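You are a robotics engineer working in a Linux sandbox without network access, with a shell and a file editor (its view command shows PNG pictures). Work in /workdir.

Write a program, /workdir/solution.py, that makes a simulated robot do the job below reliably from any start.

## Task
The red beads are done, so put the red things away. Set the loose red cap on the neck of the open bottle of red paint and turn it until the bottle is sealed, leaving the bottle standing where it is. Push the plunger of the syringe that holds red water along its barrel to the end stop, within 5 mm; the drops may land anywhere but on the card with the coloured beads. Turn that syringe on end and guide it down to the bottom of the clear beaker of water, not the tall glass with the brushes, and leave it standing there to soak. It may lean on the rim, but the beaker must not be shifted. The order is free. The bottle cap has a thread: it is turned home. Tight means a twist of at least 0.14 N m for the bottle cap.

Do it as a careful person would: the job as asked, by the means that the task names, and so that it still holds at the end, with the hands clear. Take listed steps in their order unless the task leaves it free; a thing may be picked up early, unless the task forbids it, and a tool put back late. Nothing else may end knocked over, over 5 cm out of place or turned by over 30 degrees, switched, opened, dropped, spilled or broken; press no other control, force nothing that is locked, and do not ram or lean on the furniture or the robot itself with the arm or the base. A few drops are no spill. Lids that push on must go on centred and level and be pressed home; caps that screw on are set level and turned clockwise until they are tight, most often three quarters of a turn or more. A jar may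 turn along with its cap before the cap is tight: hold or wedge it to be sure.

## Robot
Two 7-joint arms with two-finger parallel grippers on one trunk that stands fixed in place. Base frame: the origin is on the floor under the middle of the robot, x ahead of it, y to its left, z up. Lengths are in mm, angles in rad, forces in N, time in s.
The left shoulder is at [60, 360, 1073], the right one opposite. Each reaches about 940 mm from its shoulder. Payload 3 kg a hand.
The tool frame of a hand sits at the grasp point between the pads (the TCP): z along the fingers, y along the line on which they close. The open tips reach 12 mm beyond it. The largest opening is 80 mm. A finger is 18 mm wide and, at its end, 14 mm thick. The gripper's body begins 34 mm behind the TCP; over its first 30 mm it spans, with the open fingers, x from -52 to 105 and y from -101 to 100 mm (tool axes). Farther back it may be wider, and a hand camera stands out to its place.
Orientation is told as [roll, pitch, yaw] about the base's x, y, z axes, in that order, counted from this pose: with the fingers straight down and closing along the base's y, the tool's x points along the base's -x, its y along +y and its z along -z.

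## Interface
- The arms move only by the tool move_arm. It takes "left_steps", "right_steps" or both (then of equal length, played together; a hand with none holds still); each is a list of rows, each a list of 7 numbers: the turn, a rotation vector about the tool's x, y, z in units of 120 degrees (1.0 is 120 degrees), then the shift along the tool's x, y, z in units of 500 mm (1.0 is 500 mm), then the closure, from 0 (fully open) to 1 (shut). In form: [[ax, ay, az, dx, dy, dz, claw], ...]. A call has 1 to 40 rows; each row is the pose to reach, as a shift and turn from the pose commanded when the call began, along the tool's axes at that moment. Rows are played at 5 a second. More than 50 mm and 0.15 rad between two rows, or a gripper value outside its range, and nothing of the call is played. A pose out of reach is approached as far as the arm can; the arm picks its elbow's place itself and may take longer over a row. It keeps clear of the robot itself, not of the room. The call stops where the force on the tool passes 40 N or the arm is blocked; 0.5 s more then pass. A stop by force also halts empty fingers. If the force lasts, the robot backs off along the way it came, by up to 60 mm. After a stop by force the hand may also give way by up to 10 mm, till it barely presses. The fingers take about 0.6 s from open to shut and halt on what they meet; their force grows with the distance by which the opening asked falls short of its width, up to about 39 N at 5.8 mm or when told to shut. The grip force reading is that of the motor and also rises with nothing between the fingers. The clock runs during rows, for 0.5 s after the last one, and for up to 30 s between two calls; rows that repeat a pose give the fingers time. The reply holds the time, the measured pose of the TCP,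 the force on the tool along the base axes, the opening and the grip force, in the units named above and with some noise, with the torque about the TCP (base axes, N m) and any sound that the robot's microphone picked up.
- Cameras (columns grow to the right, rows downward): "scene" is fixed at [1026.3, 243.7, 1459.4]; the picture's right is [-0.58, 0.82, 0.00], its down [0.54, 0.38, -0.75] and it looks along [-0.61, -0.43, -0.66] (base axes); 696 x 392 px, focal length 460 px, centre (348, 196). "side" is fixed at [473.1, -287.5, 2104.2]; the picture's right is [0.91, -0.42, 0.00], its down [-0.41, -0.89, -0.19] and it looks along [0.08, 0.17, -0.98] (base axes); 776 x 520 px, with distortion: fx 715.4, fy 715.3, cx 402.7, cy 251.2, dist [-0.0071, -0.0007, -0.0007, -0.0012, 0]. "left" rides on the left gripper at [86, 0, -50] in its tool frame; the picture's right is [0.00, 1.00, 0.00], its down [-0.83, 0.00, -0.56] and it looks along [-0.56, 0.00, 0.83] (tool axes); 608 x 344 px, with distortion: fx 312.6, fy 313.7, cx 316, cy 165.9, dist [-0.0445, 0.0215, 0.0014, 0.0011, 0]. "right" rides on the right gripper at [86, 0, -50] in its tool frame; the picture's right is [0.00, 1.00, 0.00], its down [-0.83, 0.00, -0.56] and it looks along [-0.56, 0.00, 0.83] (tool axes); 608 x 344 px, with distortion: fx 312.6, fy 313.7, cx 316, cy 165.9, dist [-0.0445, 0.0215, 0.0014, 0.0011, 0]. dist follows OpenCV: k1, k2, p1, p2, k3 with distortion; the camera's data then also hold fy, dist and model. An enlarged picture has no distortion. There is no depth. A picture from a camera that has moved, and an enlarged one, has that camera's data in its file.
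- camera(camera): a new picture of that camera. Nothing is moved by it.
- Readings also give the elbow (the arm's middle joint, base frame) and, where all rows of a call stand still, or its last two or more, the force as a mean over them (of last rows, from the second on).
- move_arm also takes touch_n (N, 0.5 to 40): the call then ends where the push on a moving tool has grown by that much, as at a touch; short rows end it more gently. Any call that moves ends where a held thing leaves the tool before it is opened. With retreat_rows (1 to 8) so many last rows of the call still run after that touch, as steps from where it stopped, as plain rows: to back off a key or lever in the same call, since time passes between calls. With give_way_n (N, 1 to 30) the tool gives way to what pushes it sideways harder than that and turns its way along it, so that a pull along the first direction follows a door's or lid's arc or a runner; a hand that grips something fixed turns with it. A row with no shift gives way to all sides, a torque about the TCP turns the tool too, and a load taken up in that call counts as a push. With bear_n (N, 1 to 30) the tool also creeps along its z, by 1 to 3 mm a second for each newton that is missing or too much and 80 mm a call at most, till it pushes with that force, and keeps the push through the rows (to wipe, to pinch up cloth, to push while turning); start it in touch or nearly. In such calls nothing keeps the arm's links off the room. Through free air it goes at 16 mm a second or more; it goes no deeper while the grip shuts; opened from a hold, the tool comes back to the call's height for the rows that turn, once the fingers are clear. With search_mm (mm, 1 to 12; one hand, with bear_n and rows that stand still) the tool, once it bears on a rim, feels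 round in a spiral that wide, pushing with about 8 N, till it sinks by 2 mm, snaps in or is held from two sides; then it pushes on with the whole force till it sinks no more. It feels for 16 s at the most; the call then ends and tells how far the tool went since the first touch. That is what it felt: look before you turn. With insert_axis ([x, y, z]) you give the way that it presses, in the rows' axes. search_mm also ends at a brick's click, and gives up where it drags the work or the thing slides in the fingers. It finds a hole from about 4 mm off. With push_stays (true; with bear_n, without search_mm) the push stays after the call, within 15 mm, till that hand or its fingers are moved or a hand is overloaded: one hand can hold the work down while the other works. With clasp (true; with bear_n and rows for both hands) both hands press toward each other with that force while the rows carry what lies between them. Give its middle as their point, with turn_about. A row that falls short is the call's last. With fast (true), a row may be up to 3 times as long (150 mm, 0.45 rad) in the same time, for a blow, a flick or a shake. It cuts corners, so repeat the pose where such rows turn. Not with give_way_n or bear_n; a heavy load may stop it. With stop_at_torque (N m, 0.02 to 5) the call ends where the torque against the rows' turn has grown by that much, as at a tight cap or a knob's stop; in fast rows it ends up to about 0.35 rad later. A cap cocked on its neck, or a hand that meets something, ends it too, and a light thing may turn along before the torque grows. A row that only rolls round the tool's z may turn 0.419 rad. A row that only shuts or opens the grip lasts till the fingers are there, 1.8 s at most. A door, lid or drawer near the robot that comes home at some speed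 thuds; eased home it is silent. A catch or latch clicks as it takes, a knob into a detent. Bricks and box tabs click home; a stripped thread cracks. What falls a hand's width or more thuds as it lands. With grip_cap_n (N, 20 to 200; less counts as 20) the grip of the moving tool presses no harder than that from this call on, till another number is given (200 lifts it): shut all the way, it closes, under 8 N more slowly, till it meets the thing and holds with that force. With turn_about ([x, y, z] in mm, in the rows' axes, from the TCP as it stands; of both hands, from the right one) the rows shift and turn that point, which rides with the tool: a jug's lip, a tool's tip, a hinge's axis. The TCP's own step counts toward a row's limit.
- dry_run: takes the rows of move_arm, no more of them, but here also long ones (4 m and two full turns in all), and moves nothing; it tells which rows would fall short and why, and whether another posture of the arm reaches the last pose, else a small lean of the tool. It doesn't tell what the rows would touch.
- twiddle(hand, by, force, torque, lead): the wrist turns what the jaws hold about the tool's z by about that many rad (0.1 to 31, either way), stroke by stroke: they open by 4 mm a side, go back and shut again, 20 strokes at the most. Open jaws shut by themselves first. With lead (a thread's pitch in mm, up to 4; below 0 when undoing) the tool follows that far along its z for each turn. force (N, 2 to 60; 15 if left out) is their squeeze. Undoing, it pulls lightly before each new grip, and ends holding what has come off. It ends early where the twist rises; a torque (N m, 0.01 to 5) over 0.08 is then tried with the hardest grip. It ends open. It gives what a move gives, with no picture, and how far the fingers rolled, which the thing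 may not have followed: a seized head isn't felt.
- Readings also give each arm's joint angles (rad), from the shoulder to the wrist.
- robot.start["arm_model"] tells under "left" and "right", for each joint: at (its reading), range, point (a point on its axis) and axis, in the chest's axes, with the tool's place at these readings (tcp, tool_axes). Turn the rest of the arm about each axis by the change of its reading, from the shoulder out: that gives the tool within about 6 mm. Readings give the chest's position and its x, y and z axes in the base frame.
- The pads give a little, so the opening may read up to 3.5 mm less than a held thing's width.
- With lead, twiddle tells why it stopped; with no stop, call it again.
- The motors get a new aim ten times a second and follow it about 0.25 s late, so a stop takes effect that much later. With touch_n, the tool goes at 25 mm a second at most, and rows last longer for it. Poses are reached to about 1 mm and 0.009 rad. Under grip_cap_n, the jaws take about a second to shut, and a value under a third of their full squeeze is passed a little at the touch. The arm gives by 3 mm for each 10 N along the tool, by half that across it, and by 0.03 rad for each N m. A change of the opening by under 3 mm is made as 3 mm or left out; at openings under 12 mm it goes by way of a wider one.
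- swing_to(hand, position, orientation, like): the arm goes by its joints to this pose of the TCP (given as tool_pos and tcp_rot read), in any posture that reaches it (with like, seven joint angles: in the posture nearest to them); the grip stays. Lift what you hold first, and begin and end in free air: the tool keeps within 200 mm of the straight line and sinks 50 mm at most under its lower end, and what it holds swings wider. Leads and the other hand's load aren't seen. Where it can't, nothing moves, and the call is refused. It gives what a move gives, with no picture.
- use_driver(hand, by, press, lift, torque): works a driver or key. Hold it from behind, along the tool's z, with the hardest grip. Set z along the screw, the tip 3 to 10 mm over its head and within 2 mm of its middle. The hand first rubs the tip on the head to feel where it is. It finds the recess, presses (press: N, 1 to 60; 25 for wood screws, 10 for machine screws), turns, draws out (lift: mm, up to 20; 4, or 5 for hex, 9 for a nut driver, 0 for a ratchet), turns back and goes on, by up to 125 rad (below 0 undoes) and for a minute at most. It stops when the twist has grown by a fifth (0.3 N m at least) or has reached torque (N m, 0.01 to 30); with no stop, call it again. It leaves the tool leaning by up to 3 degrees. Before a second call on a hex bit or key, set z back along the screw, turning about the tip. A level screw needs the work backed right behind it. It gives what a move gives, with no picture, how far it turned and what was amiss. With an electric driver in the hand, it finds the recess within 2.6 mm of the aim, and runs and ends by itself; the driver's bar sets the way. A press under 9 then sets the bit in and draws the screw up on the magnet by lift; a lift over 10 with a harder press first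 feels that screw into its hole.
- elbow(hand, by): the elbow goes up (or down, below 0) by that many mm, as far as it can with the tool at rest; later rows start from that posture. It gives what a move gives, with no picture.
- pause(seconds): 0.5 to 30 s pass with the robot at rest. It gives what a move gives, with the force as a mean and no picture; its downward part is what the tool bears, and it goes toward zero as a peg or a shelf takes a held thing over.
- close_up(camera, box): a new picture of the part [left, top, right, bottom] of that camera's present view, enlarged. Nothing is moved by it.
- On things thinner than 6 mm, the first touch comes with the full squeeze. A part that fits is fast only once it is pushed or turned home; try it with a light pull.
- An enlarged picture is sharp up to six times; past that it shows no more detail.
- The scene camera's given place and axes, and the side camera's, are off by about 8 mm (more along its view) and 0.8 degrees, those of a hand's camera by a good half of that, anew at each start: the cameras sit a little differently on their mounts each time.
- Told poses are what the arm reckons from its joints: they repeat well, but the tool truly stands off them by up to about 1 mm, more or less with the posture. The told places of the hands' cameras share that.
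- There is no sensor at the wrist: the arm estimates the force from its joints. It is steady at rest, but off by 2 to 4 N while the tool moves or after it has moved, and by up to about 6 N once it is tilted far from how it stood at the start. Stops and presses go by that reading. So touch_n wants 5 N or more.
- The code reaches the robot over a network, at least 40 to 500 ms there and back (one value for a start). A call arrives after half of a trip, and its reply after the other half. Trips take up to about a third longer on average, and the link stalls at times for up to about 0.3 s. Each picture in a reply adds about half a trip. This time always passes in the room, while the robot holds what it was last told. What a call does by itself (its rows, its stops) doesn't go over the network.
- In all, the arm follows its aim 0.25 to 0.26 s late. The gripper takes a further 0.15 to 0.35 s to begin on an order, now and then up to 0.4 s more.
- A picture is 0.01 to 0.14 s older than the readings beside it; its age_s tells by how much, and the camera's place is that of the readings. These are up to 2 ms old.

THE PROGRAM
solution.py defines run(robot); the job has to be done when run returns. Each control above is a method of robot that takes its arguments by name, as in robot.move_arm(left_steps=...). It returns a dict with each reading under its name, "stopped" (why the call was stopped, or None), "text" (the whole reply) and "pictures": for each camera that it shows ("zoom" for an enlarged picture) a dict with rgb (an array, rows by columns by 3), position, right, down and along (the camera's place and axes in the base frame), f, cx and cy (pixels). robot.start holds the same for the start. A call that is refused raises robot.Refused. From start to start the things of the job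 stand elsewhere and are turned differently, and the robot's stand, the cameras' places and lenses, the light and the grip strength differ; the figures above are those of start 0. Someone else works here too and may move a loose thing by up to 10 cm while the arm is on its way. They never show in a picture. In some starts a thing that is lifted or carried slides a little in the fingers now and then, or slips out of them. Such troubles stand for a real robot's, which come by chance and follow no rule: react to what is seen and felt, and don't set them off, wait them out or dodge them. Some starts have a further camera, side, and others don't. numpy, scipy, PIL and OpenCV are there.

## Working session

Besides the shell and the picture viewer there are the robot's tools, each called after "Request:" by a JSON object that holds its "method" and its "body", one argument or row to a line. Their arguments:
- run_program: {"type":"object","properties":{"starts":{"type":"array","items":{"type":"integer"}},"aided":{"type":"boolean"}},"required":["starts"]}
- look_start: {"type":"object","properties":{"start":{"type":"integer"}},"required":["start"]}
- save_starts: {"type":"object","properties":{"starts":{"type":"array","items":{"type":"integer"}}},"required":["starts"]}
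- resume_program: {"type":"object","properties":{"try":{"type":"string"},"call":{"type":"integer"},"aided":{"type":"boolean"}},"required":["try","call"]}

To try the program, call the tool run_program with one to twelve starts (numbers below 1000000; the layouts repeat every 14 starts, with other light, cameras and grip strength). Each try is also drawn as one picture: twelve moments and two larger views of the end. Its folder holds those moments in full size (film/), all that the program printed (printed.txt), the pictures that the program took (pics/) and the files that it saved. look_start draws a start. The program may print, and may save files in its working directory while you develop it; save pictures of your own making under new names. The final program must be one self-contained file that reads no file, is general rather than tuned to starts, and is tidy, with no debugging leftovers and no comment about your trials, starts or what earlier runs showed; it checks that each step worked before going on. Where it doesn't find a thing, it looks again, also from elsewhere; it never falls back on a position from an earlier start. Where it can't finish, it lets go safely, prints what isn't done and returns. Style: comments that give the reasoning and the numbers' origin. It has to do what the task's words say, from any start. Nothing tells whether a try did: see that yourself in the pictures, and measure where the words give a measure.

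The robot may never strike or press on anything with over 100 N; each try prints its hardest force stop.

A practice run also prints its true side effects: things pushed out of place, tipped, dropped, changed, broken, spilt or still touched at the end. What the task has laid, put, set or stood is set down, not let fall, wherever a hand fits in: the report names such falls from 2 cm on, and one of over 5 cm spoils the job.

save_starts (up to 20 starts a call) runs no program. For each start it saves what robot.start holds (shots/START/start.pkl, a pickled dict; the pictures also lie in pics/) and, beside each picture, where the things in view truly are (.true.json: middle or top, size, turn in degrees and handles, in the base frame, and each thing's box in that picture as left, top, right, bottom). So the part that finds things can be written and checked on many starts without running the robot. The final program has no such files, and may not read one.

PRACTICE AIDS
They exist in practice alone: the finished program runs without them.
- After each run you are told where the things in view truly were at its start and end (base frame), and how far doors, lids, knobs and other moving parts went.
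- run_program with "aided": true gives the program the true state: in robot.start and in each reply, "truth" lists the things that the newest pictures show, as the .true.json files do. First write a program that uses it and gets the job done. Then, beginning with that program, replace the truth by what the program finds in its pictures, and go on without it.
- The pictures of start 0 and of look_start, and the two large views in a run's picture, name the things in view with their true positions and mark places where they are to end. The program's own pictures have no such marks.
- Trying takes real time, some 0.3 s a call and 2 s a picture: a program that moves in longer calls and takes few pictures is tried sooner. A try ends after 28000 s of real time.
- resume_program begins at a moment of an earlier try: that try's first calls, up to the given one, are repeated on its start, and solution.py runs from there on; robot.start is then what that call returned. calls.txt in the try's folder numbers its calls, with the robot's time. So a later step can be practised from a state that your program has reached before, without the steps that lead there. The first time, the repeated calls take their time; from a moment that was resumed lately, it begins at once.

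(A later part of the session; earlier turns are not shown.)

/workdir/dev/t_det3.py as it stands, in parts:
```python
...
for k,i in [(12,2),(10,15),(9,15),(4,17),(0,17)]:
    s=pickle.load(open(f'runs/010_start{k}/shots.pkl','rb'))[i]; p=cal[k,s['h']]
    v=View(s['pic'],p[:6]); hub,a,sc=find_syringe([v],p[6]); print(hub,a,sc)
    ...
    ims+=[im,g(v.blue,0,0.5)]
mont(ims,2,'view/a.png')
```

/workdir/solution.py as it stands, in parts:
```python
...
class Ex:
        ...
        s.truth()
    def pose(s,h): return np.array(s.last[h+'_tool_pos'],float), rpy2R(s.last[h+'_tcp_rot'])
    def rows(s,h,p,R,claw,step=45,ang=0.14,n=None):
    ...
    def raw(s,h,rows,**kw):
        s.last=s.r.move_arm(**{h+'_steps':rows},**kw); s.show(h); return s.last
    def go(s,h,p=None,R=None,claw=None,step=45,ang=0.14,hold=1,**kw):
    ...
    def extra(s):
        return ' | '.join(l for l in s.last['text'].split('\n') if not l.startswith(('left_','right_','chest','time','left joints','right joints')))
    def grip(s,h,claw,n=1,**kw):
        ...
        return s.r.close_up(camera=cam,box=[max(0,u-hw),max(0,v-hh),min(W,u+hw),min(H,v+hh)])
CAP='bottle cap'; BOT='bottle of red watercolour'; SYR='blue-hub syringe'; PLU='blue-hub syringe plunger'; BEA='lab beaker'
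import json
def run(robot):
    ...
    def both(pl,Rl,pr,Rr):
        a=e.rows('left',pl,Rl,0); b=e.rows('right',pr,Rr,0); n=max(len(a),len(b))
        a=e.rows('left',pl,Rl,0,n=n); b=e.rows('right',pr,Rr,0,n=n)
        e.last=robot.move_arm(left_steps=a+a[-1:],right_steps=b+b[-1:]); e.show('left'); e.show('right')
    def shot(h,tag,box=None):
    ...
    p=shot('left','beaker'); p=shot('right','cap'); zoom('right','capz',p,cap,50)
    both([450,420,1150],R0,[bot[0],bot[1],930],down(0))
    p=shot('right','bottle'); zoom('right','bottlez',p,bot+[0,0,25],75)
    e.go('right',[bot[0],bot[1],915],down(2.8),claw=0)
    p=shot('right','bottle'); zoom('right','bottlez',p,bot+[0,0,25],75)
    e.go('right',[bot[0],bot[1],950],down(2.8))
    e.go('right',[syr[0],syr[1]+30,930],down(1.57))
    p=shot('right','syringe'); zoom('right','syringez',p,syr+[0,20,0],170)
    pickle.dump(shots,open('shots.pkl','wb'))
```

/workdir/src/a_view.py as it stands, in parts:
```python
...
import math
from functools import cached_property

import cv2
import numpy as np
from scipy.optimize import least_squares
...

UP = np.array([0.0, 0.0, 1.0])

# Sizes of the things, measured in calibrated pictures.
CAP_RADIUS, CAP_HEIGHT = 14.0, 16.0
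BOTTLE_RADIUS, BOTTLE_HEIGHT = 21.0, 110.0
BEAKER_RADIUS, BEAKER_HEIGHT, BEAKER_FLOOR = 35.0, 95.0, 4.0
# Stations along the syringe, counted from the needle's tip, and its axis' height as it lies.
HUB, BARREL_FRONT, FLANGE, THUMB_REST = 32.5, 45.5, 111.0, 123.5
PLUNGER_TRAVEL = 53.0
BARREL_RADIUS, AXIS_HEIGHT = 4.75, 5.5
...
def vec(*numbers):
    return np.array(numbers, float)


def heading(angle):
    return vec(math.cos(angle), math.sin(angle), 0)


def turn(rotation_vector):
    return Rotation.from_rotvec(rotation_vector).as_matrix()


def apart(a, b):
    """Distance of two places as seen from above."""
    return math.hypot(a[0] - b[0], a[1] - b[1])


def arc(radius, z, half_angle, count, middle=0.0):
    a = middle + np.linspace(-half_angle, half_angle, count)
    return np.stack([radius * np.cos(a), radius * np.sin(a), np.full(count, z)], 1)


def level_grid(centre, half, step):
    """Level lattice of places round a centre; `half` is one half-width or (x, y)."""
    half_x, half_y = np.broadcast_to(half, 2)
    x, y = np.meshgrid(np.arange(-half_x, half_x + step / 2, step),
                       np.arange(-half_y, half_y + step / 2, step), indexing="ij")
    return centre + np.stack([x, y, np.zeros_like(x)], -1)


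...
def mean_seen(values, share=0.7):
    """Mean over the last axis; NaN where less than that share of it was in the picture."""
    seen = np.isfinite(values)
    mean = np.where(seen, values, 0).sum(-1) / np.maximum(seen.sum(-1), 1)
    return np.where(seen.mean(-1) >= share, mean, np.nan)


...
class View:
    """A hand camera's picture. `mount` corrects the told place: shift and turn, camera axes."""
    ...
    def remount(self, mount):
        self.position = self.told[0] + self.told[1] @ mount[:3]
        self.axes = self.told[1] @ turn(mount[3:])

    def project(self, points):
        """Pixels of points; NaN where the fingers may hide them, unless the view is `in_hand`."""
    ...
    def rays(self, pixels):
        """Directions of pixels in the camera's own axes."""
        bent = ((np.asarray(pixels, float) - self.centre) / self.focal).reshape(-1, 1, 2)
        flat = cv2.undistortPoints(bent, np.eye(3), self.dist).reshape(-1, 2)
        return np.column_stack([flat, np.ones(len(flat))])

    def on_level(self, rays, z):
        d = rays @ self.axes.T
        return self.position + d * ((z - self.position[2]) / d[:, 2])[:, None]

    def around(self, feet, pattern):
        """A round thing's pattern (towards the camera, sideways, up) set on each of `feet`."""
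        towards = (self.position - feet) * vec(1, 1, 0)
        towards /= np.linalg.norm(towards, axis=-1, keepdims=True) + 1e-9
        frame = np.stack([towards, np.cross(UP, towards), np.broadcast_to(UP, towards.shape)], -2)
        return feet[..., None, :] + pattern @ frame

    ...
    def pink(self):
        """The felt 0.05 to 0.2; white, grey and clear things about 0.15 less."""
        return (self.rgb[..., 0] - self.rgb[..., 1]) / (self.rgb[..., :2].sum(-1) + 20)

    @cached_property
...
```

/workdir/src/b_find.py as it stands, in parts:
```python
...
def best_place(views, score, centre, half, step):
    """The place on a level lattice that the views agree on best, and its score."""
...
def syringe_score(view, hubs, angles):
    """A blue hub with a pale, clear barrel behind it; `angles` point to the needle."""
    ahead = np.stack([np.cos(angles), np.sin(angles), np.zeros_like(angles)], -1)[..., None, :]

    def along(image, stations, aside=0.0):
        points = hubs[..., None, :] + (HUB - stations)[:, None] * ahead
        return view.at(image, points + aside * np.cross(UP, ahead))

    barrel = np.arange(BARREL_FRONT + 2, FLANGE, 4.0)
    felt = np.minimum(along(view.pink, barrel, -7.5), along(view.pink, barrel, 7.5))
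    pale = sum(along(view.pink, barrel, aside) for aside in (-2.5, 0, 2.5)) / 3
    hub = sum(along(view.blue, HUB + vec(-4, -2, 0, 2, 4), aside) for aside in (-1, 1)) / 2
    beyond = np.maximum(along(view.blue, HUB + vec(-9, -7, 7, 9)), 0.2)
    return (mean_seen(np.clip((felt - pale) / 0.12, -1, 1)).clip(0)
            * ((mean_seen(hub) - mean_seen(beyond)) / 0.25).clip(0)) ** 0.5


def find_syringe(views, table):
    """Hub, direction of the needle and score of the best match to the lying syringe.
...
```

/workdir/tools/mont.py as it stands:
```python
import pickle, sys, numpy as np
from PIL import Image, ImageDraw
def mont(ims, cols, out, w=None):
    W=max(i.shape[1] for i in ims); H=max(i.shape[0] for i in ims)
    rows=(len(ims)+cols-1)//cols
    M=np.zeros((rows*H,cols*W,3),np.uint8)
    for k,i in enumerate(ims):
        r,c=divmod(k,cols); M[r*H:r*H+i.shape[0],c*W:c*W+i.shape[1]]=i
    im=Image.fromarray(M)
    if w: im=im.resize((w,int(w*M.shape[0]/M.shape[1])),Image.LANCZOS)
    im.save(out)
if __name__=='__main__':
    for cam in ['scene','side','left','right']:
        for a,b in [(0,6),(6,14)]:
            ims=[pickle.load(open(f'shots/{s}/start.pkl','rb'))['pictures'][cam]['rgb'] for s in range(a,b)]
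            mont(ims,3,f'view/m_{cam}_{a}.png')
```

```bash
cd /workdir && cat > src/c_calib.py <<'E'
def label_strip(view, foot):
    """The print on the bottle's label, unrolled by degrees of the base frame's compass."""
    angles = np.radians(np.arange(360))
    ring = BOTTLE_RADIUS * np.stack([np.cos(angles), np.sin(angles), 0 * angles], 1)
    strip = view.at(view.light, foot + ring + np.arange(24, 53.0)[:, None, None] * UP)
    towards = (view.position - foot) * vec(1, 1, 0)
    facing = ring @ towards > BOTTLE_RADIUS * np.linalg.norm(towards) * math.cos(1.0)
    # Differences along the label keep the print and drop the shading.
    return np.where(facing, np.roll(strip, 2, 1) - np.roll(strip, -2, 1), np.nan)


def label_turn(before, after):
    """Clockwise turn of the bottle between two strips; None if they do not match."""
    degrees = np.arange(-6, 25)
    likeness = []
    for shift in degrees:
        moved = np.roll(before, -shift, 1)
        both = np.isfinite(moved + after)
        likeness.append(np.corrcoef(moved[both], after[both])[0, 1] if both.sum() > 300 else 0)
    return math.radians(degrees[np.argmax(likeness)]) if max(likeness) > 0.5 else None


def bare_felt(views, grid):
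    """Which places of a lattice on the table most views show as bare felt."""
    votes = []
    for view in views:
        usual = cv2.medianBlur(np.clip(view.pink * 400 + 100, 0, 255).astype(np.uint8), 51)
        felt = ((view.pink > np.maximum((usual - 100.0) / 400 - 0.06, -0.01)) & (view.red < 0.45)
                & (view.rgb[..., 2] > 0.87 * view.rgb[..., 1]))     # the wooden floor lacks blue
        votes.append(view.at(felt.astype(np.float32), grid))
    return mean_seen(np.stack(votes, -1), 0.01) > 0.6


# ------------------------------------------------------------------ calibration

def felt_matches(views, table, reach):
    """Rays of the same felt patches in pairs of views, sought `reach` lattice steps around."""
    half, step = 18, 1.5        # patches of 55 mm at about the pictures' own resolution
    middle = np.mean([view.position for view in views], 0)
    grid = level_grid(vec(middle[0] + 170, middle[1], table), (250, 300), step)
    maps = []
    for view in views:
        light = view.at(view.light, grid)
        shown = np.isfinite(light)
        light = np.where(shown, light, np.nanmean(light))
        grain = cv2.GaussianBlur(light, (0, 0), 0.8) - cv2.GaussianBlur(light, (0, 0), 4)
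        # Clipped, so that the edges of things above the felt do not outweigh its grain.
        maps.append((np.clip(grain, -0.05, 0.05), shown))
    matches, wide = [], half + reach
    for (a, (grain_a, shown_a)), (b, (grain_b, shown_b)) in combinations(zip(views, maps), 2):
        pairs = []
        for i, j in product(*(range(wide, size - wide, 24) for size in grid.shape[:2])):
            patch = np.s_[i - half:i + half + 1, j - half:j + half + 1]
            if not (shown_a[patch].all() and shown_b[patch].all()):
                continue
            fit = cv2.matchTemplate(grain_b[i - wide:i + wide + 1, j - wide:j + wide + 1],
                                    grain_a[patch], cv2.TM_CCOEFF_NORMED)
            u, v = np.unravel_index(fit.argmax(), fit.shape)
            if fit[u, v] > 0.55 and 0 < min(u, v) and max(u, v) < 2 * reach:
                low, high = fit[[u - 1, u], [v, v - 1]], fit[[u + 1, u], [v, v + 1]]
                shift = vec(u, v) - reach + (low - high) / (2 * (low + high - 2 * fit[u, v]))
                pairs.append((grid[i, j], grid[i, j] + step * vec(*shift, 0)))
        if pairs:
            in_a, in_b = np.swapaxes(pairs, 0, 1)
            matches.append((a, a.rays(a.project(in_a)), b, b.rays(b.project(in_b))))
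    return matches


def calibrate(views, table):
    """Mount error of a hand's camera and the table's height; None if the views disagree.

    The told mount is off by up to a centimetre. With the right one, the felt looks the
    same from all poses of the hand, to about 0.2 mm.
    """
    def gaps(unknown):
        for view in views:
            view.remount(unknown[:6])
        level = unknown[6]
        on_felt = [(a.on_level(rays_a, level) - b.on_level(rays_b, level))[:, :2].ravel()
                   for a, rays_a, b, rays_b in matches]
        return np.concatenate(on_felt + [unknown[:3] / 5, unknown[3:6] / 0.01])    # stated errors

    unknown = vec(0, 0, 0, 0, 0, 0, table)
    for reach in (26, 4):
        matches = felt_matches(views, unknown[6], reach)
        if sum(len(match[1]) for match in matches) < 60:
            return None
        for scatter in (3, 0.4):
            unknown = least_squares(gaps, unknown, loss="cauchy", f_scale=scatter,
                                    x_scale=[1, 1, 1, 0.003, 0.003, 0.003, 1]).x
        spread = np.median(np.abs(gaps(unknown)))
    return (unknown[:6], unknown[6]) if spread < 0.8 else None


E
cat > src/d_hand.py <<'E'
# ------------------------------------------------------------------ the hands

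class Trouble(Exception):
    """A step did not work; the text tells what was seen or felt."""


class Pose(NamedTuple):
    """The TCP's place; the hand points down, turned by `yaw`, then tipped by `tilt`."""
    place: np.ndarray
    yaw: float
    tilt: np.ndarray = np.zeros(3)

    @property
    def axes(self):
        return turn(self.tilt) @ turn(self.yaw * UP) @ DOWN

    def shifted(self, by):
        return self._replace(place=self.place + by)

    def at_height(self, z):
        return self._replace(place=vec(*self.place[:2], z))


class Hand:
    """One arm with its gripper and camera."""

    def __init__(self, robot, side):
        self.robot, self.side = robot, side
        self.sign = 1 if side == "left" else -1
        self.shoulder = vec(60, 360 * self.sign, 1073)
        self.mount = np.zeros(6)
        self.claw = 0.0
        self.holds = None
        self.read(robot.start, 0.0)

    def read(self, reply, near_yaw):
        """Take over a reply's readings. The yaw is counted on through whole turns."""
        axes = Rotation.from_euler("xyz", reply[self.side + "_tcp_rot"]).as_matrix() @ DOWN
        tilt = Rotation.align_vectors([axes[:, 2]], [-UP])[0].as_rotvec()
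        level = turn(-tilt) @ axes @ DOWN
        yaw = near_yaw + math.remainder(math.atan2(level[1, 0], level[0, 0]) - near_yaw, math.tau)
        self.pose = Pose(vec(*reply[self.side + "_tool_pos"]), yaw, tilt)
        self.force = vec(*reply[self.side + "_force"])
        self.torque = vec(*reply[self.side + "_wrist_torque"])
        self.width = reply[self.side + "_grip_width"]

    def bearing(self, place):
        return math.atan2(place[1] - self.shoulder[1], place[0] - self.shoulder[0])

    def yaws(self, place):
        """Range of the yaw at a place: the last joint's range, less 0.15 at each end."""
        low, high = sorted((-3.5 * self.sign, 1.93 * self.sign))
        return self.bearing(place) + low, self.bearing(place) + high

    def spare_reach(self, pose):
        """The wrist's centre is 207 behind and 88 beside the TCP and reaches 719."""
        along = pose.axes[:, 2]
        out = pose.place - 207 * along - self.shoulder
        aside = out - (out @ along) * along
        return 719 - np.linalg.norm(out - 88 * aside / np.linalg.norm(aside))

    def within_reach(self, pose):
        """A waypoint, drawn in towards the shoulder if the arm would be at full stretch."""
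        while self.spare_reach(pose) < 4:
            pose = pose.shifted(-2 * heading(self.bearing(pose.place)))
        return pose

    def play(self, poses, **options):
        """Play poses as rows; True if a touch that was asked for ended them.

        The rows count from the measured pose, so that any load on the tool is kept.
        """
        start, rows = self.pose, []
        for pose in poses:
            swing = Rotation.from_matrix(start.axes.T @ pose.axes).as_rotvec()
            shift = start.axes.T @ (pose.place - start.place)
            rows.append([*map(float, swing / (math.tau / 3)), *map(float, shift / 500), self.claw])
        reply = self.robot.move_arm(**{self.side + "_steps": rows}, **options)
        self.read(reply, (start.yaw + poses[-1].yaw) / 2)
        self.check_hold()
        if reply["stopped"] and not ("touch_n" in options and "as was asked" in reply["text"]):
            raise Trouble(f"the {self.side} hand was stopped ({reply['stopped']})")
        return bool(reply["stopped"])

    def check_hold(self):
        if self.holds and self.width < 4:
            lost, self.holds = self.holds, None
            raise Trouble(f"the {lost} slipped out of the {self.side} hand")

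    def go(self, goal, step=45, **options):
        """Move in a straight line, in rows of `step` mm and 0.14 rad at the most."""
        start = self.pose
        swing = abs(goal.yaw - start.yaw) + np.linalg.norm(goal.tilt - start.tilt)
        count = math.ceil(max(np.linalg.norm(goal.place - start.place) / step, swing / 0.14, 1))
        poses = [Pose(*(a + (b - a) * k / count for a, b in zip(start, goal)))
                 for k in range(1, count + 1)]
        # A row's turn counts from the call's start and has to stay under half a turn.
        leg = 20 if swing > 2.8 else 40
        return any(self.play(poses[k:k + leg], **options) for k in range(0, count, leg))

    def settle(self, goal, within=0.4):
        """Go to a pose and take out the millimetre by which a longer move misses it."""
        for _ in range(4):
            self.go(goal, step=25)
            miss = np.linalg.norm(self.pose.place - goal.place)
            if miss < within:
                break
        if miss > 2.5 or abs(self.pose.yaw - goal.yaw) > 0.1:
            raise Trouble(f"the {self.side} arm does not reach {goal.place.round()}")

    def touch(self, way, newtons=5):
        """Move slowly along `way`; True if the tool met something."""
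        return self.go(self.pose.shifted(way), step=2, touch_n=newtons)

    def open(self, width):
        self.holds, self.claw = None, 1 - width / 80
        self.play([self.pose])

    def shut(self):
        self.claw = 1.0
        self.play([self.pose])

    def grasp(self, name, width, margin):
        self.shut()
        if abs(self.width - width) > margin:
            found = self.width
            self.open(min(found + 15, 80))
            raise Trouble(f"the {self.side} hand closed to {found:.1f} mm, not on the {name}")
        self.holds = name

    def look(self, in_hand=False):
        return View(self.robot.camera(camera=self.side)["pictures"][self.side], self.mount, in_hand)


def hand_clearance(pose, opening, table, columns):
    """Least distance of the hand from the table and from columns (foot, radius, height)."""
    fingers = [[-10, -opening / 2 - 22, -34], [10, opening / 2 + 22, 12]]
    boxes = np.array(HAND_BOXES + [fingers], float)
    axes = pose.axes
    lowest = np.minimum(boxes[:-1, 0] * axes[2], boxes[:-1, 1] * axes[2]).sum(1).min()
    least = 4 * (pose.place[2] + lowest - table - 5)    # the table's height is known far better
    for foot, radius, height in columns:
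        shell = np.vstack([arc(radius, z, math.pi, 37) for z in np.linspace(0, height, 12)])
        points = ((foot + shell - pose.place) @ axes)[:, None]
        outside = np.maximum(boxes[:, 0] - points, points - boxes[:, 1])
        distance = np.linalg.norm(outside.clip(0), axis=-1) + outside.max(-1).clip(max=0)
        least = min(least, distance.min())
    return least


E
python3 - <<'E'
p='/workdir/src/a_view.py'; s=open(p).read()
s=s.replace('''from functools import cached_property
''','''from functools import cached_property
from itertools import combinations, product
from typing import NamedTuple
''')
s=s.replace('''UP = np.array([0.0, 0.0, 1.0])
''','''UP = np.array([0.0, 0.0, 1.0])
DOWN = np.diag([-1.0, 1.0, -1.0])       # the tool's axes at yaw 0, fingers straight down

# The hand as boxes in tool axes: body, the box on its back, camera, wrist.
HAND_BOXES = [[[-33, -102, -130], [33, 102, -34]], [[-53, -20, -130], [0, 20, -34]],
              [[0, -26, -110], [106, 26, -34]], [[-60, -60, -300], [60, 60, -100]]]
TIP = 12.0                              # the fingertips beyond the TCP
''')
open(p,'w').write(s)
E
cat > src/e_job.py <<'E'
# ------------------------------------------------------------------ the job

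class Grip(NamedTuple):
    """A way to pick a thing off the table, told in the thing's own frame."""
    back: float         # how far behind the syringe's hub the fingers close
    yaw: float          # the hand's yaw against the thing's heading
    lean: float         # about the closing line; above 0 the camera's side goes down
    fit: bool           # whether the thing can be worked with in this grip


class Job:
    # Where the things can be: what the arms reach of the table, and 10 cm more.
    AREA_MIDDLE, AREA_HALF = (700, 0), (270, 600)
    # Poses (x, y from the hand's lane, z, yaw, tilt) that cover this area. The turned and
    # the tilted ones let the calibration tell the mount's errors apart.
    SURVEY = ((480, 0, 1100, 0, 0), (620, -60, 1050, 1.1, 0), (620, 0, 1060, 0, 0),
              (620, 60, 1050, -1.1, 0), (650, 0, 1020, 0, 0.4))
    SCORES = {"cap": cap_score, "bottle": bottle_score, "beaker": beaker_score}
    COLUMNS = {"bottle": (BOTTLE_RADIUS, BOTTLE_HEIGHT + 7), "beaker": (BEAKER_RADIUS + 4, BEAKER_HEIGHT)}
    # Height of the gripped point over the table, its depth beyond the TCP, the jaws' opening
    # and the width that they read on it (the pads give by about a millimetre).
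    PICKS = {"cap": (CAP_HEIGHT / 2, CAP_HEIGHT / 2, 46, 26.7), "syringe": (AXIS_HEIGHT, 8.0, 28, 9.1)}

    def __init__(self, robot):
        self.hands = [Hand(robot, side) for side in ("left", "right")]
        self.table = 760.0      # an ordinary table; a first guess that need only be right to 3 cm
        self.calibrated = False
        self.overview = []
        self.places = {}        # the foot of each thing; of the syringe, the place under its hub
        self.needle = 0.0       # the way that the lying syringe points
        self.grip = None

    # ---- moving about

    def travel(self, hand, goal):
        """Go up, across above the bottle and the beaker, and down to the goal."""
        hanging = THUMB_REST if hand.holds == "flange" else 25
        height = self.table + BOTTLE_HEIGHT + 25 + hanging
        if hand.pose.place[2] < height - 5:
            hand.go(hand.within_reach(hand.pose.at_height(height)), step=35)
        hand.go(hand.within_reach(goal.at_height(max(height, goal.place[2]))))
        if goal.place[2] < height:
            hand.go(goal, step=35)

    def park(self, hand):
        self.travel(hand, Pose(vec(450, 420 * hand.sign, 1130), 0.0))

    def foot(self, name):
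        return vec(*self.places[name], self.table)

    def columns(self):
        return [(self.foot(name), *size) for name, size in self.COLUMNS.items() if name in self.places]

    def set_table(self, z, hands):
        """Take `z` as the table's height. Seen from above, an error of that height is the
        same as one of the camera's along the tool, so the mounts go with it."""
        for hand in hands:
            hand.mount = hand.mount + (self.table - z) * vec(0, -0.56, 0.83, 0, 0, 0)
        self.table = z

    # ---- looking

    def survey(self, shift=0):
        """Look the whole table over with both hands; the first time, calibrate as well."""
        self.overview = []
        for hand in self.hands:
            views = []
            for x, y, z, yaw, tilt in self.SURVEY:
                self.travel(hand, Pose(vec(x + shift, y + 240 * hand.sign, z), yaw, vec(0, tilt, 0)))
                views.append(hand.look())
            self.park(hand)
            self.overview += views
            if not self.calibrated:
                result = calibrate(views, self.table)
                if result is None:
                    raise Trouble(f"the {hand.side} camera's views of the felt do not agree")
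                hand.mount, level = result
                self.set_table(level, self.hands[:self.hands.index(hand)])
        self.calibrated = True
        # Many views together make a weaker match trustworthy, and a close look follows anyway.
        self.note(self.overview, ("bottle", "beaker", "cap", "syringe"), 0.38)

    def note(self, views, names, least=0.72):
        """Bring the places of those things up to date that the views show; tell which."""
        seen = []
        for name in names:
            if name == "syringe":
                place, needle, score = find_syringe(views, self.table)
            else:
                middle = vec(*self.AREA_MIDDLE, self.table)
                place, _ = best_place(views, self.SCORES[name], middle, self.AREA_HALF, 2.5)
                place, score = best_place(views, self.SCORES[name], place, 3, 0.5)
                if name == "cap" and len(views) == 1:
                    # Unlike the paint in the bottle, the cap has a sharp outline of its size.
                    place, edge = best_place(views, cap_edge, place, 3, 0.15)
                    score *= edge > 0.17
            if score >= least:
                seen.append(name)
                self.places[name] = place[:2]
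                if name == "syringe":
                    self.needle = needle
        return seen

    def middle(self, name):
        return self.foot(name) - (name == "syringe") * 45 * heading(self.needle)

    def find(self, hand, name):
        """See a thing, and what stands round it, from high up; from other sides if need be."""
        for shift in (None, 0, -50):
            if shift is not None:
                self.survey(shift)
            for swing in (0, 0.9, -0.9) if name in self.places else ():
                yaw = hand.bearing(self.middle(name)) + swing
                self.travel(hand, Pose(self.middle(name) - 80 * heading(yaw) + 270 * UP, yaw))
                if name in self.note([hand.look()], {name, *self.COLUMNS}):
                    return
        raise Lost(f"the {name} is not to be seen")

    def free_spot(self, near, hands, without):
        """A place on bare felt, away from the other things and easy to reach."""
        step = 4
        grid = level_grid(vec(*self.AREA_MIDDLE, self.table), self.AREA_HALF, step)
        felt = bare_felt(self.overview, grid).astype(np.uint8)
        room = step * cv2.distanceTransform(felt, cv2.DIST_L2, 5)

        def away(place):
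            return np.linalg.norm((grid - place)[..., :2], axis=-1)

        for name, size in (("cap", 20), ("syringe", 80), ("bottle", 85), ("beaker", 100)):
            if name != without and name in self.places:
                room = np.minimum(room, away(self.middle(name)) - size)
        merit = np.minimum(room, 95) - 0.08 * away(near)
        for hand in hands:
            merit -= 3 * (away(hand.shoulder) - 740).clip(0)
        return grid[np.unravel_index(merit.argmax(), merit.shape)]

    # ---- picking up and putting down

    def grip_pose(self, hand, name, grip, foot=None, needle=None):
        """The hand's pose for a grip; None where the wrist cannot turn that way."""
        foot = self.foot(name) if foot is None else foot
        needle = (self.needle if needle is None else needle) if name == "syringe" else 0.0
        height, depth = self.PICKS[name][:2]
        aim = foot - grip.back * heading(needle) + height * UP
        low, high = hand.yaws(aim)
        yaw = low + (needle + grip.yaw - low) % math.tau
        if yaw > high:
            return None
        pose = Pose(aim, yaw, -grip.lean * heading(yaw + math.pi / 2))
        return pose.shifted(-depth * pose.axes[:, 2])

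    def room_for(self, hand, name, grip):
        pose = self.grip_pose(hand, name, grip)
        if pose is None or hand.spare_reach(pose) < 0:
            return -math.inf
        return hand_clearance(pose, self.PICKS[name][2], self.table, self.columns())

    def choose_grip(self, hand, name):
        """The grip to work with if the hand has room for it; else one to move the thing by."""
        if name == "cap":
            grips = [Grip(0, yaw, lean, lean == 0) for lean in (0, 0.17, 0.3)
                     for yaw in np.arange(0, math.tau, 0.1)]
        else:
            # To work with: by the barrel's back half, with the camera over the needle.
            grips = [Grip(station - HUB, yaw, lean, (yaw, lean) == (math.pi, 0) and 70 <= station)
                     for station in (86, 78, 70, 62, 54) for yaw in (math.pi, 0)
                     for lean in (0, 0.17, 0.3, -0.3, -0.55)]

        def merit(grip):
            room = self.room_for(hand, name, grip)
            if room < 4:
                return -math.inf
            swing = abs(math.remainder(grip.yaw - hand.pose.yaw, math.tau)) * (name == "cap")
            return min(room, 22) + 30 * (grip.fit and room > 8) + grip.back / 20 - 8 * abs(grip.lean) - swing

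        grip = max(grips, key=merit)
        if merit(grip) == -math.inf:
            raise Trouble(f"the {hand.side} hand has no room to grip the {name}")
        return grip

    def pick(self, hand, name):
        """Pick a thing up. False if it no longer lay where the grip was planned."""
        self.find(hand, name)
        self.grip = grip = self.choose_grip(hand, name)
        opening, width = self.PICKS[name][2:]
        hand.open(opening)
        planned = self.grip_pose(hand, name, grip)
        for rise in (145, 45):
            # The camera looks back under the hand, so from high up the hand stands off a little.
            stand_off = 0.25 * (rise - 45) * planned.axes[:, 0] * vec(1, 1, 0)
            above = self.grip_pose(hand, name, grip).shifted(rise * UP + stand_off)
            if rise > BOTTLE_HEIGHT:
                self.travel(hand, above)
            else:
                hand.go(hand.pose._replace(place=vec(*above.place[:2], hand.pose.place[2])))
                hand.go(above, step=30)
            if (name not in self.note([hand.look()], {name, *self.COLUMNS})
                    or self.room_for(hand, name, grip) < 3
                    or apart(self.grip_pose(hand, name, grip).place, planned.place) > 12):
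                return False
        pose = self.grip_pose(hand, name, grip)
        hand.settle(pose.shifted(12 * UP))
        # The fingertips feel for the table on both sides of the thing.
        lowest = TIP * math.cos(grip.lean) + 9 * abs(math.sin(grip.lean)) + 1
        if not hand.touch(-22 * UP) or abs(hand.pose.place[2] - lowest - self.table) > 5.5:
            raise Trouble(f"the fingers did not meet the table beside the {name}")
        if grip.lean == 0:
            self.set_table(hand.pose.place[2] - lowest, self.hands)
        hand.settle(pose.at_height(hand.pose.place[2] + (3 if name == "cap" else 0.6)))
        hand.grasp(name, width, 2.5)
        return True

    def put_down(self, hand):
        """Set what the hand has picked up on a free spot, lying as it is best picked again."""
        name = hand.holds
        spot = self.free_spot(self.middle(name), [hand], name)
        needle = hand.sign * math.pi / 2
        foot = spot + (name == "syringe") * 45 * heading(needle)
        grip = self.grip._replace(yaw=hand.bearing(spot)) if name == "cap" else self.grip
        self.travel(hand, self.grip_pose(hand, name, grip, foot, needle).shifted(25 * UP))
        self.places[name], self.needle = foot[:2], needle
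        hand.touch(-40 * UP)
        hand.open(self.PICKS[name][2])
        hand.go(hand.pose.shifted(40 * UP), step=20)

    def take(self, hand, name):
        """Get a thing into the grip to work with, first moving it into the open if need be."""
        for _ in range(6):
            if self.pick(hand, name):
                if self.grip.fit:
                    return
                self.put_down(hand)
        raise Trouble(f"the {name} could not be taken")

    # ---- the cap

    def close_bottle(self):
        for name in ("cap", "bottle"):
            self.require(name)
        hand = min(self.hands, key=lambda h: max(apart(h.shoulder, self.places[n]) for n in ("cap", "bottle")))
        self.take(hand, "cap")
        self.seat_cap(hand)
        self.tighten(hand)
        self.park(hand)

    def require(self, name):
        for shift in (-50, 30):
            if name not in self.places:
                self.survey(shift)
        if name not in self.places:
            raise Lost(f"the {name} is not to be seen")

    def sight_neck(self, hand, yaw):
        """The bottle's place as seen from just above its neck, with the cap in the hand."""
        for _ in range(4):
            above = Pose(self.foot("bottle") + (BOTTLE_HEIGHT + CAP_HEIGHT + 18) * UP, yaw)
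            if apart(hand.pose.place, above.place) < 20:
                hand.go(above)
            else:
                self.travel(hand, above)
            view = hand.look()
            if not self.note([view], ["bottle"], 0.6):
                self.find(hand, "bottle")
            elif apart(self.places["bottle"], hand.pose.place) < 8:
                neck, edge = best_place([view], collar_edge, self.foot("bottle"), 4, 0.1)
                if edge > 0.2:
                    return neck
        raise Trouble("the bottle's collar could not be made out")

    def seat_cap(self, hand):
        """Set the cap level on the neck, with the wrist wound back for the turn."""
        for _ in range(4):
            # Seen from two opposite sides, what is left of the camera's errors cancels.
            yaw = hand.yaws(self.foot("bottle"))[1]
            first, second = self.sight_neck(hand, yaw - math.pi), self.sight_neck(hand, yaw)
            if apart(first, second) > 4:
                continue
            self.places["bottle"] = (first + second)[:2] / 2
            seated = Pose(self.foot("bottle") + SEATED * UP, yaw)
            hand.settle(seated.shifted(14 * UP), 0.3)
            hand.touch(-18 * UP, 6)
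            if hand.pose.place[2] > seated.place[2] + 2:
                hand.play([hand.pose] * 5, bear_n=10)
            if abs(hand.pose.place[2] - seated.place[2]) < 2.5:
                return
            hand.go(seated.shifted(28 * UP), step=10)
        raise Trouble("the cap did not go over the neck")

    def tighten(self, hand):
        """Turn the cap home while pressing the bottle on the felt, till the bottle turns too."""
        rest = hand.force
        label = label_strip(hand.look(), self.foot("bottle"))
        following = 0
        for _ in range(90):
            felt = hand.force - rest
            shift = vec(0.1 * felt[0], 0.1 * felt[1], np.clip(0.3 * (felt[2] - PRESS), -3, 3))
            roll = 0.14 * (felt[2] > PRESS - 5)
            goal = Pose(hand.pose.place + shift, hand.pose.yaw - roll)
            hand.go(goal)
            if roll:
                before, label = label, label_strip(hand.look(), self.foot("bottle"))
                turned = label_turn(before, label)
                following = following + 1 if turned is not None and turned > 0.6 * roll else 0
                if following == 2:
                    break
        loaded = hand.torque[2]
        hand.go(hand.pose.shifted(0.3 * (hand.force - rest)[2] * UP))
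        hand.open(46)
        print("twist", hand.torque[2] - loaded)
        hand.go(hand.within_reach(hand.pose.shifted(30 * UP)), step=15)

    # ---- the syringe

    def soak_syringe(self):
        for name in ("syringe", "beaker"):
            self.require(name)
        holder, taker = min((self.hands, self.hands[::-1]), key=lambda pair: max(
            apart(pair[0].shoulder, self.middle("syringe")), apart(pair[1].shoulder, self.places["beaker"])))
        self.take(holder, "syringe")
        self.empty_syringe(holder, taker)
        self.park(holder)
        self.stand_in_beaker(taker)
        self.park(taker)

    def empty_syringe(self, holder, taker):
        spot = self.free_spot(vec(620, 0, 0), self.hands, "syringe")
        side = holder.sign
        self.travel(holder, Pose(spot + 190 * UP, -side * math.pi / 2, vec(-side * math.pi / 4, 0, 0)))
        holder.look(in_hand=True)
        ahead, _, deep = holder.pose.axes.T
        hub = holder.pose.place + self.grip.back * ahead + 8 * deep

        def at(station):
            return Pose(hub + (HUB - station) * ahead, 0.0, vec(side * math.pi / 4, 0, 0))

        taker.shut()
        self.travel(taker, at(THUMB_REST + PLUNGER_TRAVEL + TIP + 60))
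        taker.settle(at(THUMB_REST + PLUNGER_TRAVEL + TIP + 6), 0.8)
        taker.look(in_hand=True)
        touched = taker.touch(at(THUMB_REST + TIP - 7).place - taker.pose.place, 12)
        print("push", touched, (hub - taker.pose.place) @ ahead + HUB - TIP)
        holder.look(in_hand=True)
        taker.go(at(THUMB_REST + TIP + 15))
        taker.open(32)
        taker.go(at(117), step=8)
        taker.settle(at(117))
        taker.grasp("flange", 12.0, 2.0)
        holder.open(32)
        holder.go(holder.pose.shifted(30 * ahead - 70 * deep), step=25)

    def stand_in_beaker(self, hand):
        self.find(hand, "beaker")
        for _ in range(4):
            above = Pose(self.foot("beaker") + (117 + BEAKER_HEIGHT + 15) * UP, hand.pose.yaw)
            self.travel(hand, above)
            if not self.note([hand.look()], ["beaker"], 0.6):
                self.find(hand, "beaker")
            elif apart(self.places["beaker"], hand.pose.place) < 10:
                break
        bottom = Pose(self.foot("beaker") + (117 + BEAKER_FLOOR) * UP, hand.pose.yaw)
        hand.go(bottom.shifted(15 * UP), step=15)
        touched = hand.touch(-25 * UP)
        print("bottom", touched, hand.pose.place[2] - bottom.place[2])
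        hand.open(24)
        hand.open(70)
        hand.go(hand.pose.shifted(60 * UP), step=15)
        hand.look()


class Lost(Trouble):
    """A thing is nowhere to be seen."""


SEATED = 116.7
PRESS = 33


def run(robot):
    job = Job(robot)
    job.survey()
    for step in (job.close_bottle, job.soak_syringe):
        for _ in range(3):
            try:
                step()
                break
            except Trouble as trouble:
                print(trouble)
E
cat > dev/wrap.py <<'E'


# ---- development only: log every call
import sys as _sys, traceback as _tb, pickle as _pk
_run = run
_NAMES = {'bottle cap': 'cap', 'bottle of red watercolour': 'bot', 'blue-hub syringe': 'syr', 'blue-hub syringe plunger': 'plu', 'lab beaker': 'bea'}
class _Spy:
    def __init__(s, r):
        s.r = r; s.start = r.start; s.Refused = r.Refused; s.f = open('log.txt', 'w'); s.n = 0; s.T = {}; s.last = r.start; s.shots = []
    def where(s):
        return '>'.join(f.name for f in _tb.extract_stack() if f.name not in ('run', '<module>', 'call', 'where', 'play', '<genexpr>', 'go', '<lambda>') and f.filename == _tb.extract_stack()[-1].filename)
    def __getattr__(s, name):
        def call(**kw):
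            L = getattr(s.r, name)(**kw); s.n += 1
            h = kw.get('camera') or ('left' if 'left_steps' in kw else 'right')
            tr = ''
            for t in L.get('truth') or []:
                k = _NAMES.get(t['name'])
                if k:
                    v = (t['now'],) if k == 'plu' else (*[int(x) for x in t['centre']], int(t['yaw']), t['tilt'])
                    if s.T.get(k) != v: s.T[k] = v; tr += f' {k}{v}'.replace(', ', ',')
            if name == 'camera':
                line = f'cam {h}'
                s.shots.append(dict(n=s.n, h=h, where=s.where(), pic=L['pictures'][h], T=dict(s.T), pos=s.last.get(h + '_tool_pos'), rot=s.last.get(h + '_tcp_rot'),
                                    mount=[x.mount for x in _JOB[0].hands if x.side == h][0], table=_JOB[0].table))
            elif name in ('move_arm', 'pause'):
                s.last = L
                o = {k: v for k, v in kw.items() if not k.endswith('steps')}
                ex = ' | '.join(l for l in L['text'].split('\n') if not l.startswith(('left_', 'right_', 'chest', 'time', 'left joints', 'right joints', 'truth')))
                line = f"{h[0]} {L[h+'_tool_pos']} {L[h+'_tcp_rot']} F{L[h+'_force']} Tz{L[h+'_wrist_torque'][2]} w{L[h+'_grip_width']} {o or ''} {L['stopped'] or ''} {ex[:200] if 'as was asked' not in ex else ''}".replace(', ', ',')
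            else: line = name + ' ' + str(L.get('text'))[:200]
            s.f.write(f"{s.n} t{L.get('time')} {s.where()} {line}{tr}\n"); s.f.flush()
            return L
        return call
_JOB = []
_init = Job.__init__
def _init2(self, robot): _JOB.append(self); _init(self, robot)
Job.__init__ = _init2
_print = print
def run(robot):
    global print
    spy = _Spy(robot)
    def print(*a): _print(*a); spy.f.write('## ' + ' '.join(map(str, a)) + '\n')
    try: _run(spy)
    finally:
        _pk.dump(spy.shots, open('shots.pkl', 'wb')); spy.f.close()
E
cat > build.sh <<'E'
#!/bin/sh
cd /workdir
cat src/a_view.py src/b_find.py src/c_calib.py src/d_hand.py src/e_job.py > solution.py
[ "$1" = dev ] && cat dev/wrap.py $2 >> solution.py
python3 -c "import ast;ast.parse(open('solution.py').read())" && wc -l solution.py
E
chmod +x build.sh && ./build.sh dev && cat > dev/t_free.py <<'E'
import pickle,sys,time
sys.path.insert(0,'tools')
from mont import mont
exec(open('solution.py').read())
ims=[]
class Rb: pass
for k in [0,2,6,9,8,12]:
    S=pickle.load(open(f'runs/010_start{k}/shots.pkl','rb')); r=Rb(); r.start=pickle.load(open(f'shots/{k}/start.pkl','rb'))
    j=Job(r)
    for h in j.hands:
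        V=[View(s['pic'],h.mount) for s in S if s['tag']=='survey' and s['h']==h.side]
        h.mount,l=calibrate(V,j.table); j.set_table(l,j.hands[:j.hands.index(h)]); j.overview+=V
    print(k,j.note(j.overview,("bottle", "beaker", "cap", "syringe"), 0.38),j.table)
    h=j.hands[1]
    for n in('cap','syringe'):
        t=time.time(); g=j.choose_grip(h,n); print('  ',n,g,round(j.room_for(h,n,g),1),round(time.time()-t,2))
    a=j.free_spot(vec(620,0,0),j.hands,'syringe'); b=j.free_spot(j.middle('syringe'),[h],'syringe'); c=j.free_spot(j.middle('cap'),[h],'cap'); print('  ',a,b,c)
    grid=level_grid(vec(700,0,j.table),(270,600),4); im=np.dstack([bare_felt(j.overview,grid)*200]*3).astype(np.uint8).copy()
    for p,col in((a,(255,0,0)),(b,(0,0,255)),(c,(0,160,0))): cv2.circle(im,(int((p[1]+600)/4),int((p[0]-430)/4)),3,col,-1)
    ims.append(cv2.resize(im,None,fx=2,fy=2))
mont(ims,2,'view/a.png')
E
python3 dev/t_free.py
```

```text
953 solution.py
0 ['bottle', 'beaker', 'cap', 'syringe'] 761.5242782621846
   cap Grip(back=0, yaw=np.float64(0.0), lean=0, fit=True) 92.5 0.12
   syringe Grip(back=53.5, yaw=3.141592653589793, lean=0, fit=True) 64.7 0.02
   [646.         -92.         761.52427826] [ 786.         -224.          761.52427826] [ 750.         -280.          761.52427826]
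2 ['bottle', 'beaker', 'cap', 'syringe'] 760.1436583990616
   cap Grip(back=0, yaw=np.float64(0.0), lean=0, fit=True) 120.2 0.11
   syringe Grip(back=29.5, yaw=0, lean=-0.55, fit=False) 21.9 0.03
   [586.        -32.        760.1436584] [ 606.        -136.         760.1436584] [ 638.        -356.         760.1436584]
6 ['bottle', 'beaker', 'cap', 'syringe'] 759.0452921555849
   cap Grip(back=0, yaw=np.float64(0.0), lean=0, fit=True) 112.1 0.11
   syringe Grip(back=53.5, yaw=3.141592653589793, lean=0, fit=True) 170.0 0.02
   [670.          44.         759.04529216] [ 782.         -224.          759.04529216] [ 658.         -292.          759.04529216]
9 ['bottle', 'beaker', 'cap', 'syringe'] 760.7222630144167
   cap Grip(back=0, yaw=np.float64(5.800000000000001), lean=0.3, fit=False) 20.4 0.11
   syringe Grip(back=53.5, yaw=3.141592653589793, lean=0, fit=True) 35.9 0.02
   [562.         -52.         760.72226301] [ 754.         -136.          760.72226301] [ 574.         -460.          760.72226301]
8 ['bottle', 'beaker', 'cap', 'syringe'] 759.5220419850548
   cap Grip(back=0, yaw=np.float64(5.9), lean=0, fit=True) 23.2 0.11
   syringe Grip(back=53.5, yaw=3.141592653589793, lean=0, fit=True) 74.1 0.03
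   [618.           0.         759.52204199] [ 606.         -136.          759.52204199] [ 542.         -188.          759.52204199]
12 ['bottle', 'beaker', 'cap', 'syringe'] 760.5949195749853
   cap Grip(back=0, yaw=np.float64(0.0), lean=0, fit=True) 78.7 0.11
   syringe Grip(back=53.5, yaw=3.141592653589793, lean=0, fit=True) 45.4 0.02
   [554.         188.         760.59491957] [ 750.         -144.          760.59491957] [ 706.         -280.          760.59491957]
```

View /workdir/view/a.png

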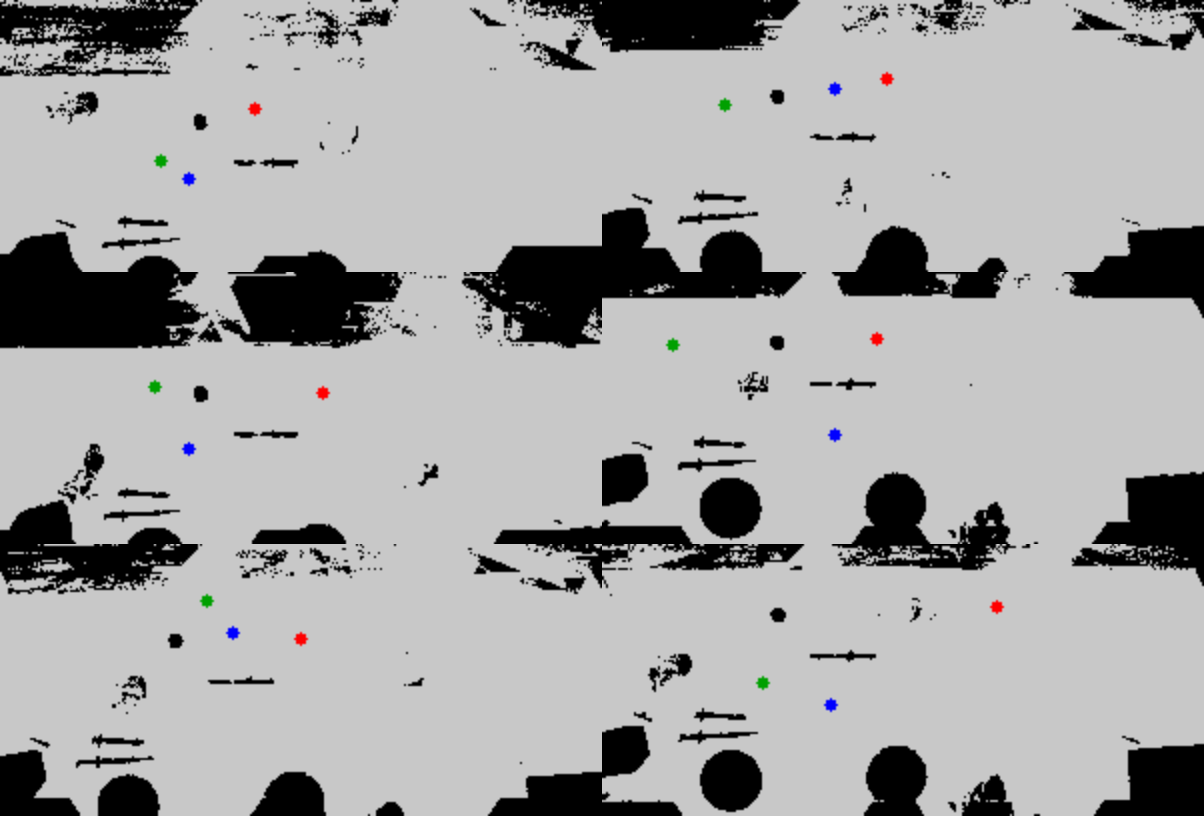

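```bash
cd /workdir && python3 - <<'E'
p='/workdir/src/a_view.py'; s=open(p).read()
s=s.replace('''        """The felt 0.05 to 0.2; white, grey and clear things about 0.15 less."""
        return (self.rgb[..., 0] - self.rgb[..., 1]) / (self.rgb[..., :2].sum(-1) + 20)
''','''        """The felt about 0.13 in warm and in cold light; white things and the floor near 0."""
        return self.rgb @ np.float32([1, -2, 1]) / (self.rgb @ np.float32([1, 2, 1]) + 40)
''')
open(p,'w').write(s)
p='/workdir/src/b_find.py'; s=open(p).read()
s=s.replace("(felt - pale) / 0.12","(felt - pale) / 0.08")
open(p,'w').write(s)
p='/workdir/src/c_calib.py'; s=open(p).read()
a=s.index("    votes = []"); b=s.index("# ------------------------------------------------------------------ calibration")
s=s[:a]+'''    votes = []
    for view in views:
        pink, red = view.at(view.pink, grid), view.at(view.red, grid)
        felt = (pink > 0.55 * np.nanpercentile(pink, 60)) & (red < 0.45)
        votes.append(np.where(np.isfinite(pink), felt, np.nan))
    return mean_seen(np.stack(votes, -1), 0.01) > 0.6


'''+s[b:]
open(p,'w').write(s)
E
./build.sh dev; python3 dev/t_free.py | grep '^  *\['; python3 dev/t_det2.py | grep -A1 -E "^syr|syringe" | sed 's/.*\(syringe .*\)/\1/' | cut -c1-230;  python3 dev/t_det.py | sed 's/.*| syr//' | tr '\n' ' '
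```

```text
952 solution.py
   [650.         -84.         761.52427826] [ 786.         -220.          761.52427826] [ 750.         -280.          761.52427826]
   [614.        -48.        760.1436584] [ 734.        -276.         760.1436584] [ 638.        -356.         760.1436584]
   [670.          44.         759.04529216] [ 782.         -220.          759.04529216] [ 662.         -292.          759.04529216]
   [566.         -48.         760.72226301] [ 754.         -136.          760.72226301] [ 574.         -460.          760.72226301]
   [626.           4.         759.52204199] [626.           4.         759.52204199] [ 622.         -492.          759.52204199]
   [558.         188.         760.59491957] [ 750.         -144.          760.59491957] [ 786.         -232.          760.59491957]
syringe [ 1.1 -0.5] -0.3 0.99 syringez [ 0.86 -0.39] -0.4 1.04
syringe [ 0.06 -0.35] -1.1 0.96 syringez [ 0.02 -0.57] -0.9 1.01
syringe [0.42 0.35] 0.0 0.97 syringez [ 0.02 -0.05] -0.4 1.06
syringe [-0.61 -0.99] 0.0 0.93 syringez [-0.75 -1.04] -0.4 1.05
syringe [-1.47  1.07] -66.4 0.08 syringez [-1.42  3.51] -87.6 0.04
syringe [-0.99  0.25] -1.1 0.88 syringez [-0.81 -0.16] -0.4 0.93
syringe [ 0.35 -0.29] 0.0 1.00 syringez [-0.04  0.26] 0.0 1.04
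syringe [ 0.3  -1.02] -1.1 0.93 syringez [ 0.42 -1.04] -0.7 0.99
syringe [ 0.02 -0.81] -0.3 1.08 syringez [-0.35 -0.23] -0.4 1.06
syringe [1.16 0.3 ] 67.9 0.09 syringez [ 0.04 -0.94] -0.4 1.07
syringe [0.27 0.15] 0.0 0.97 syringez [0.16 0.17] 0.4 0.98
syringe [0.56 0.68] -0.7 0.95 syringez [-0.12  0.31] -0.6 0.96
cap true [(0.29, 12, 5), (0.33, 0, 13), (0.33, 3, 13), (0.34, 0, 3), (0.36, 6, 3), (0.44, 4, 3), (0.45, 9, 15), (0.47, 10, 5), (0.51, 3, 0), (0.51, 7, 3), (0.56, 10, 0), (0.61, 5, 0)] [0.51 0.76 0.93]
--
syr true [(0.01, 4, 7), (0.04, 3, 7), (0.06, 9, 7), (0.07, 10, 7), (0.08, 4, 9), (0.08, 4, 17), (0.09, 5, 7), (0.09, 9, 17), (0.18, 4, 15), (0.2, 6, 15), (0.22, 3, 4), (0.22, 12, 15)] [0.22 0.33 0.52]
   false [(0.25, 12, 4), (0.22, 1, 4), (0.03, 2, 6)]
 [-0.76 -1.18] -2.3 0.57 0.1  [ 0.18 -0.2 ] -1.6 0.65 0.2  [-0.89 -0.04] -0.7 0.83 0.1  [-0.9   0.63] -1.9 0.62 0.2  [ 0.76 -0.18] -1.9 0.34 0.1  [-0.86  1.88] -2.0 0.58 0.1  [-1.75 -0.53] -2.3 0.64 0.2  [ 1.15 -2.13] -1.1 0.48 0.1  [ 0.01 -0.59] -1.6 0.87 0.1  [-0.47  0.04] -1.9 0.62 0.1  [0.54 1.54] -1.4 0.68 0.2  [0.62 1.35] -1.4 0.87 0.3 
```

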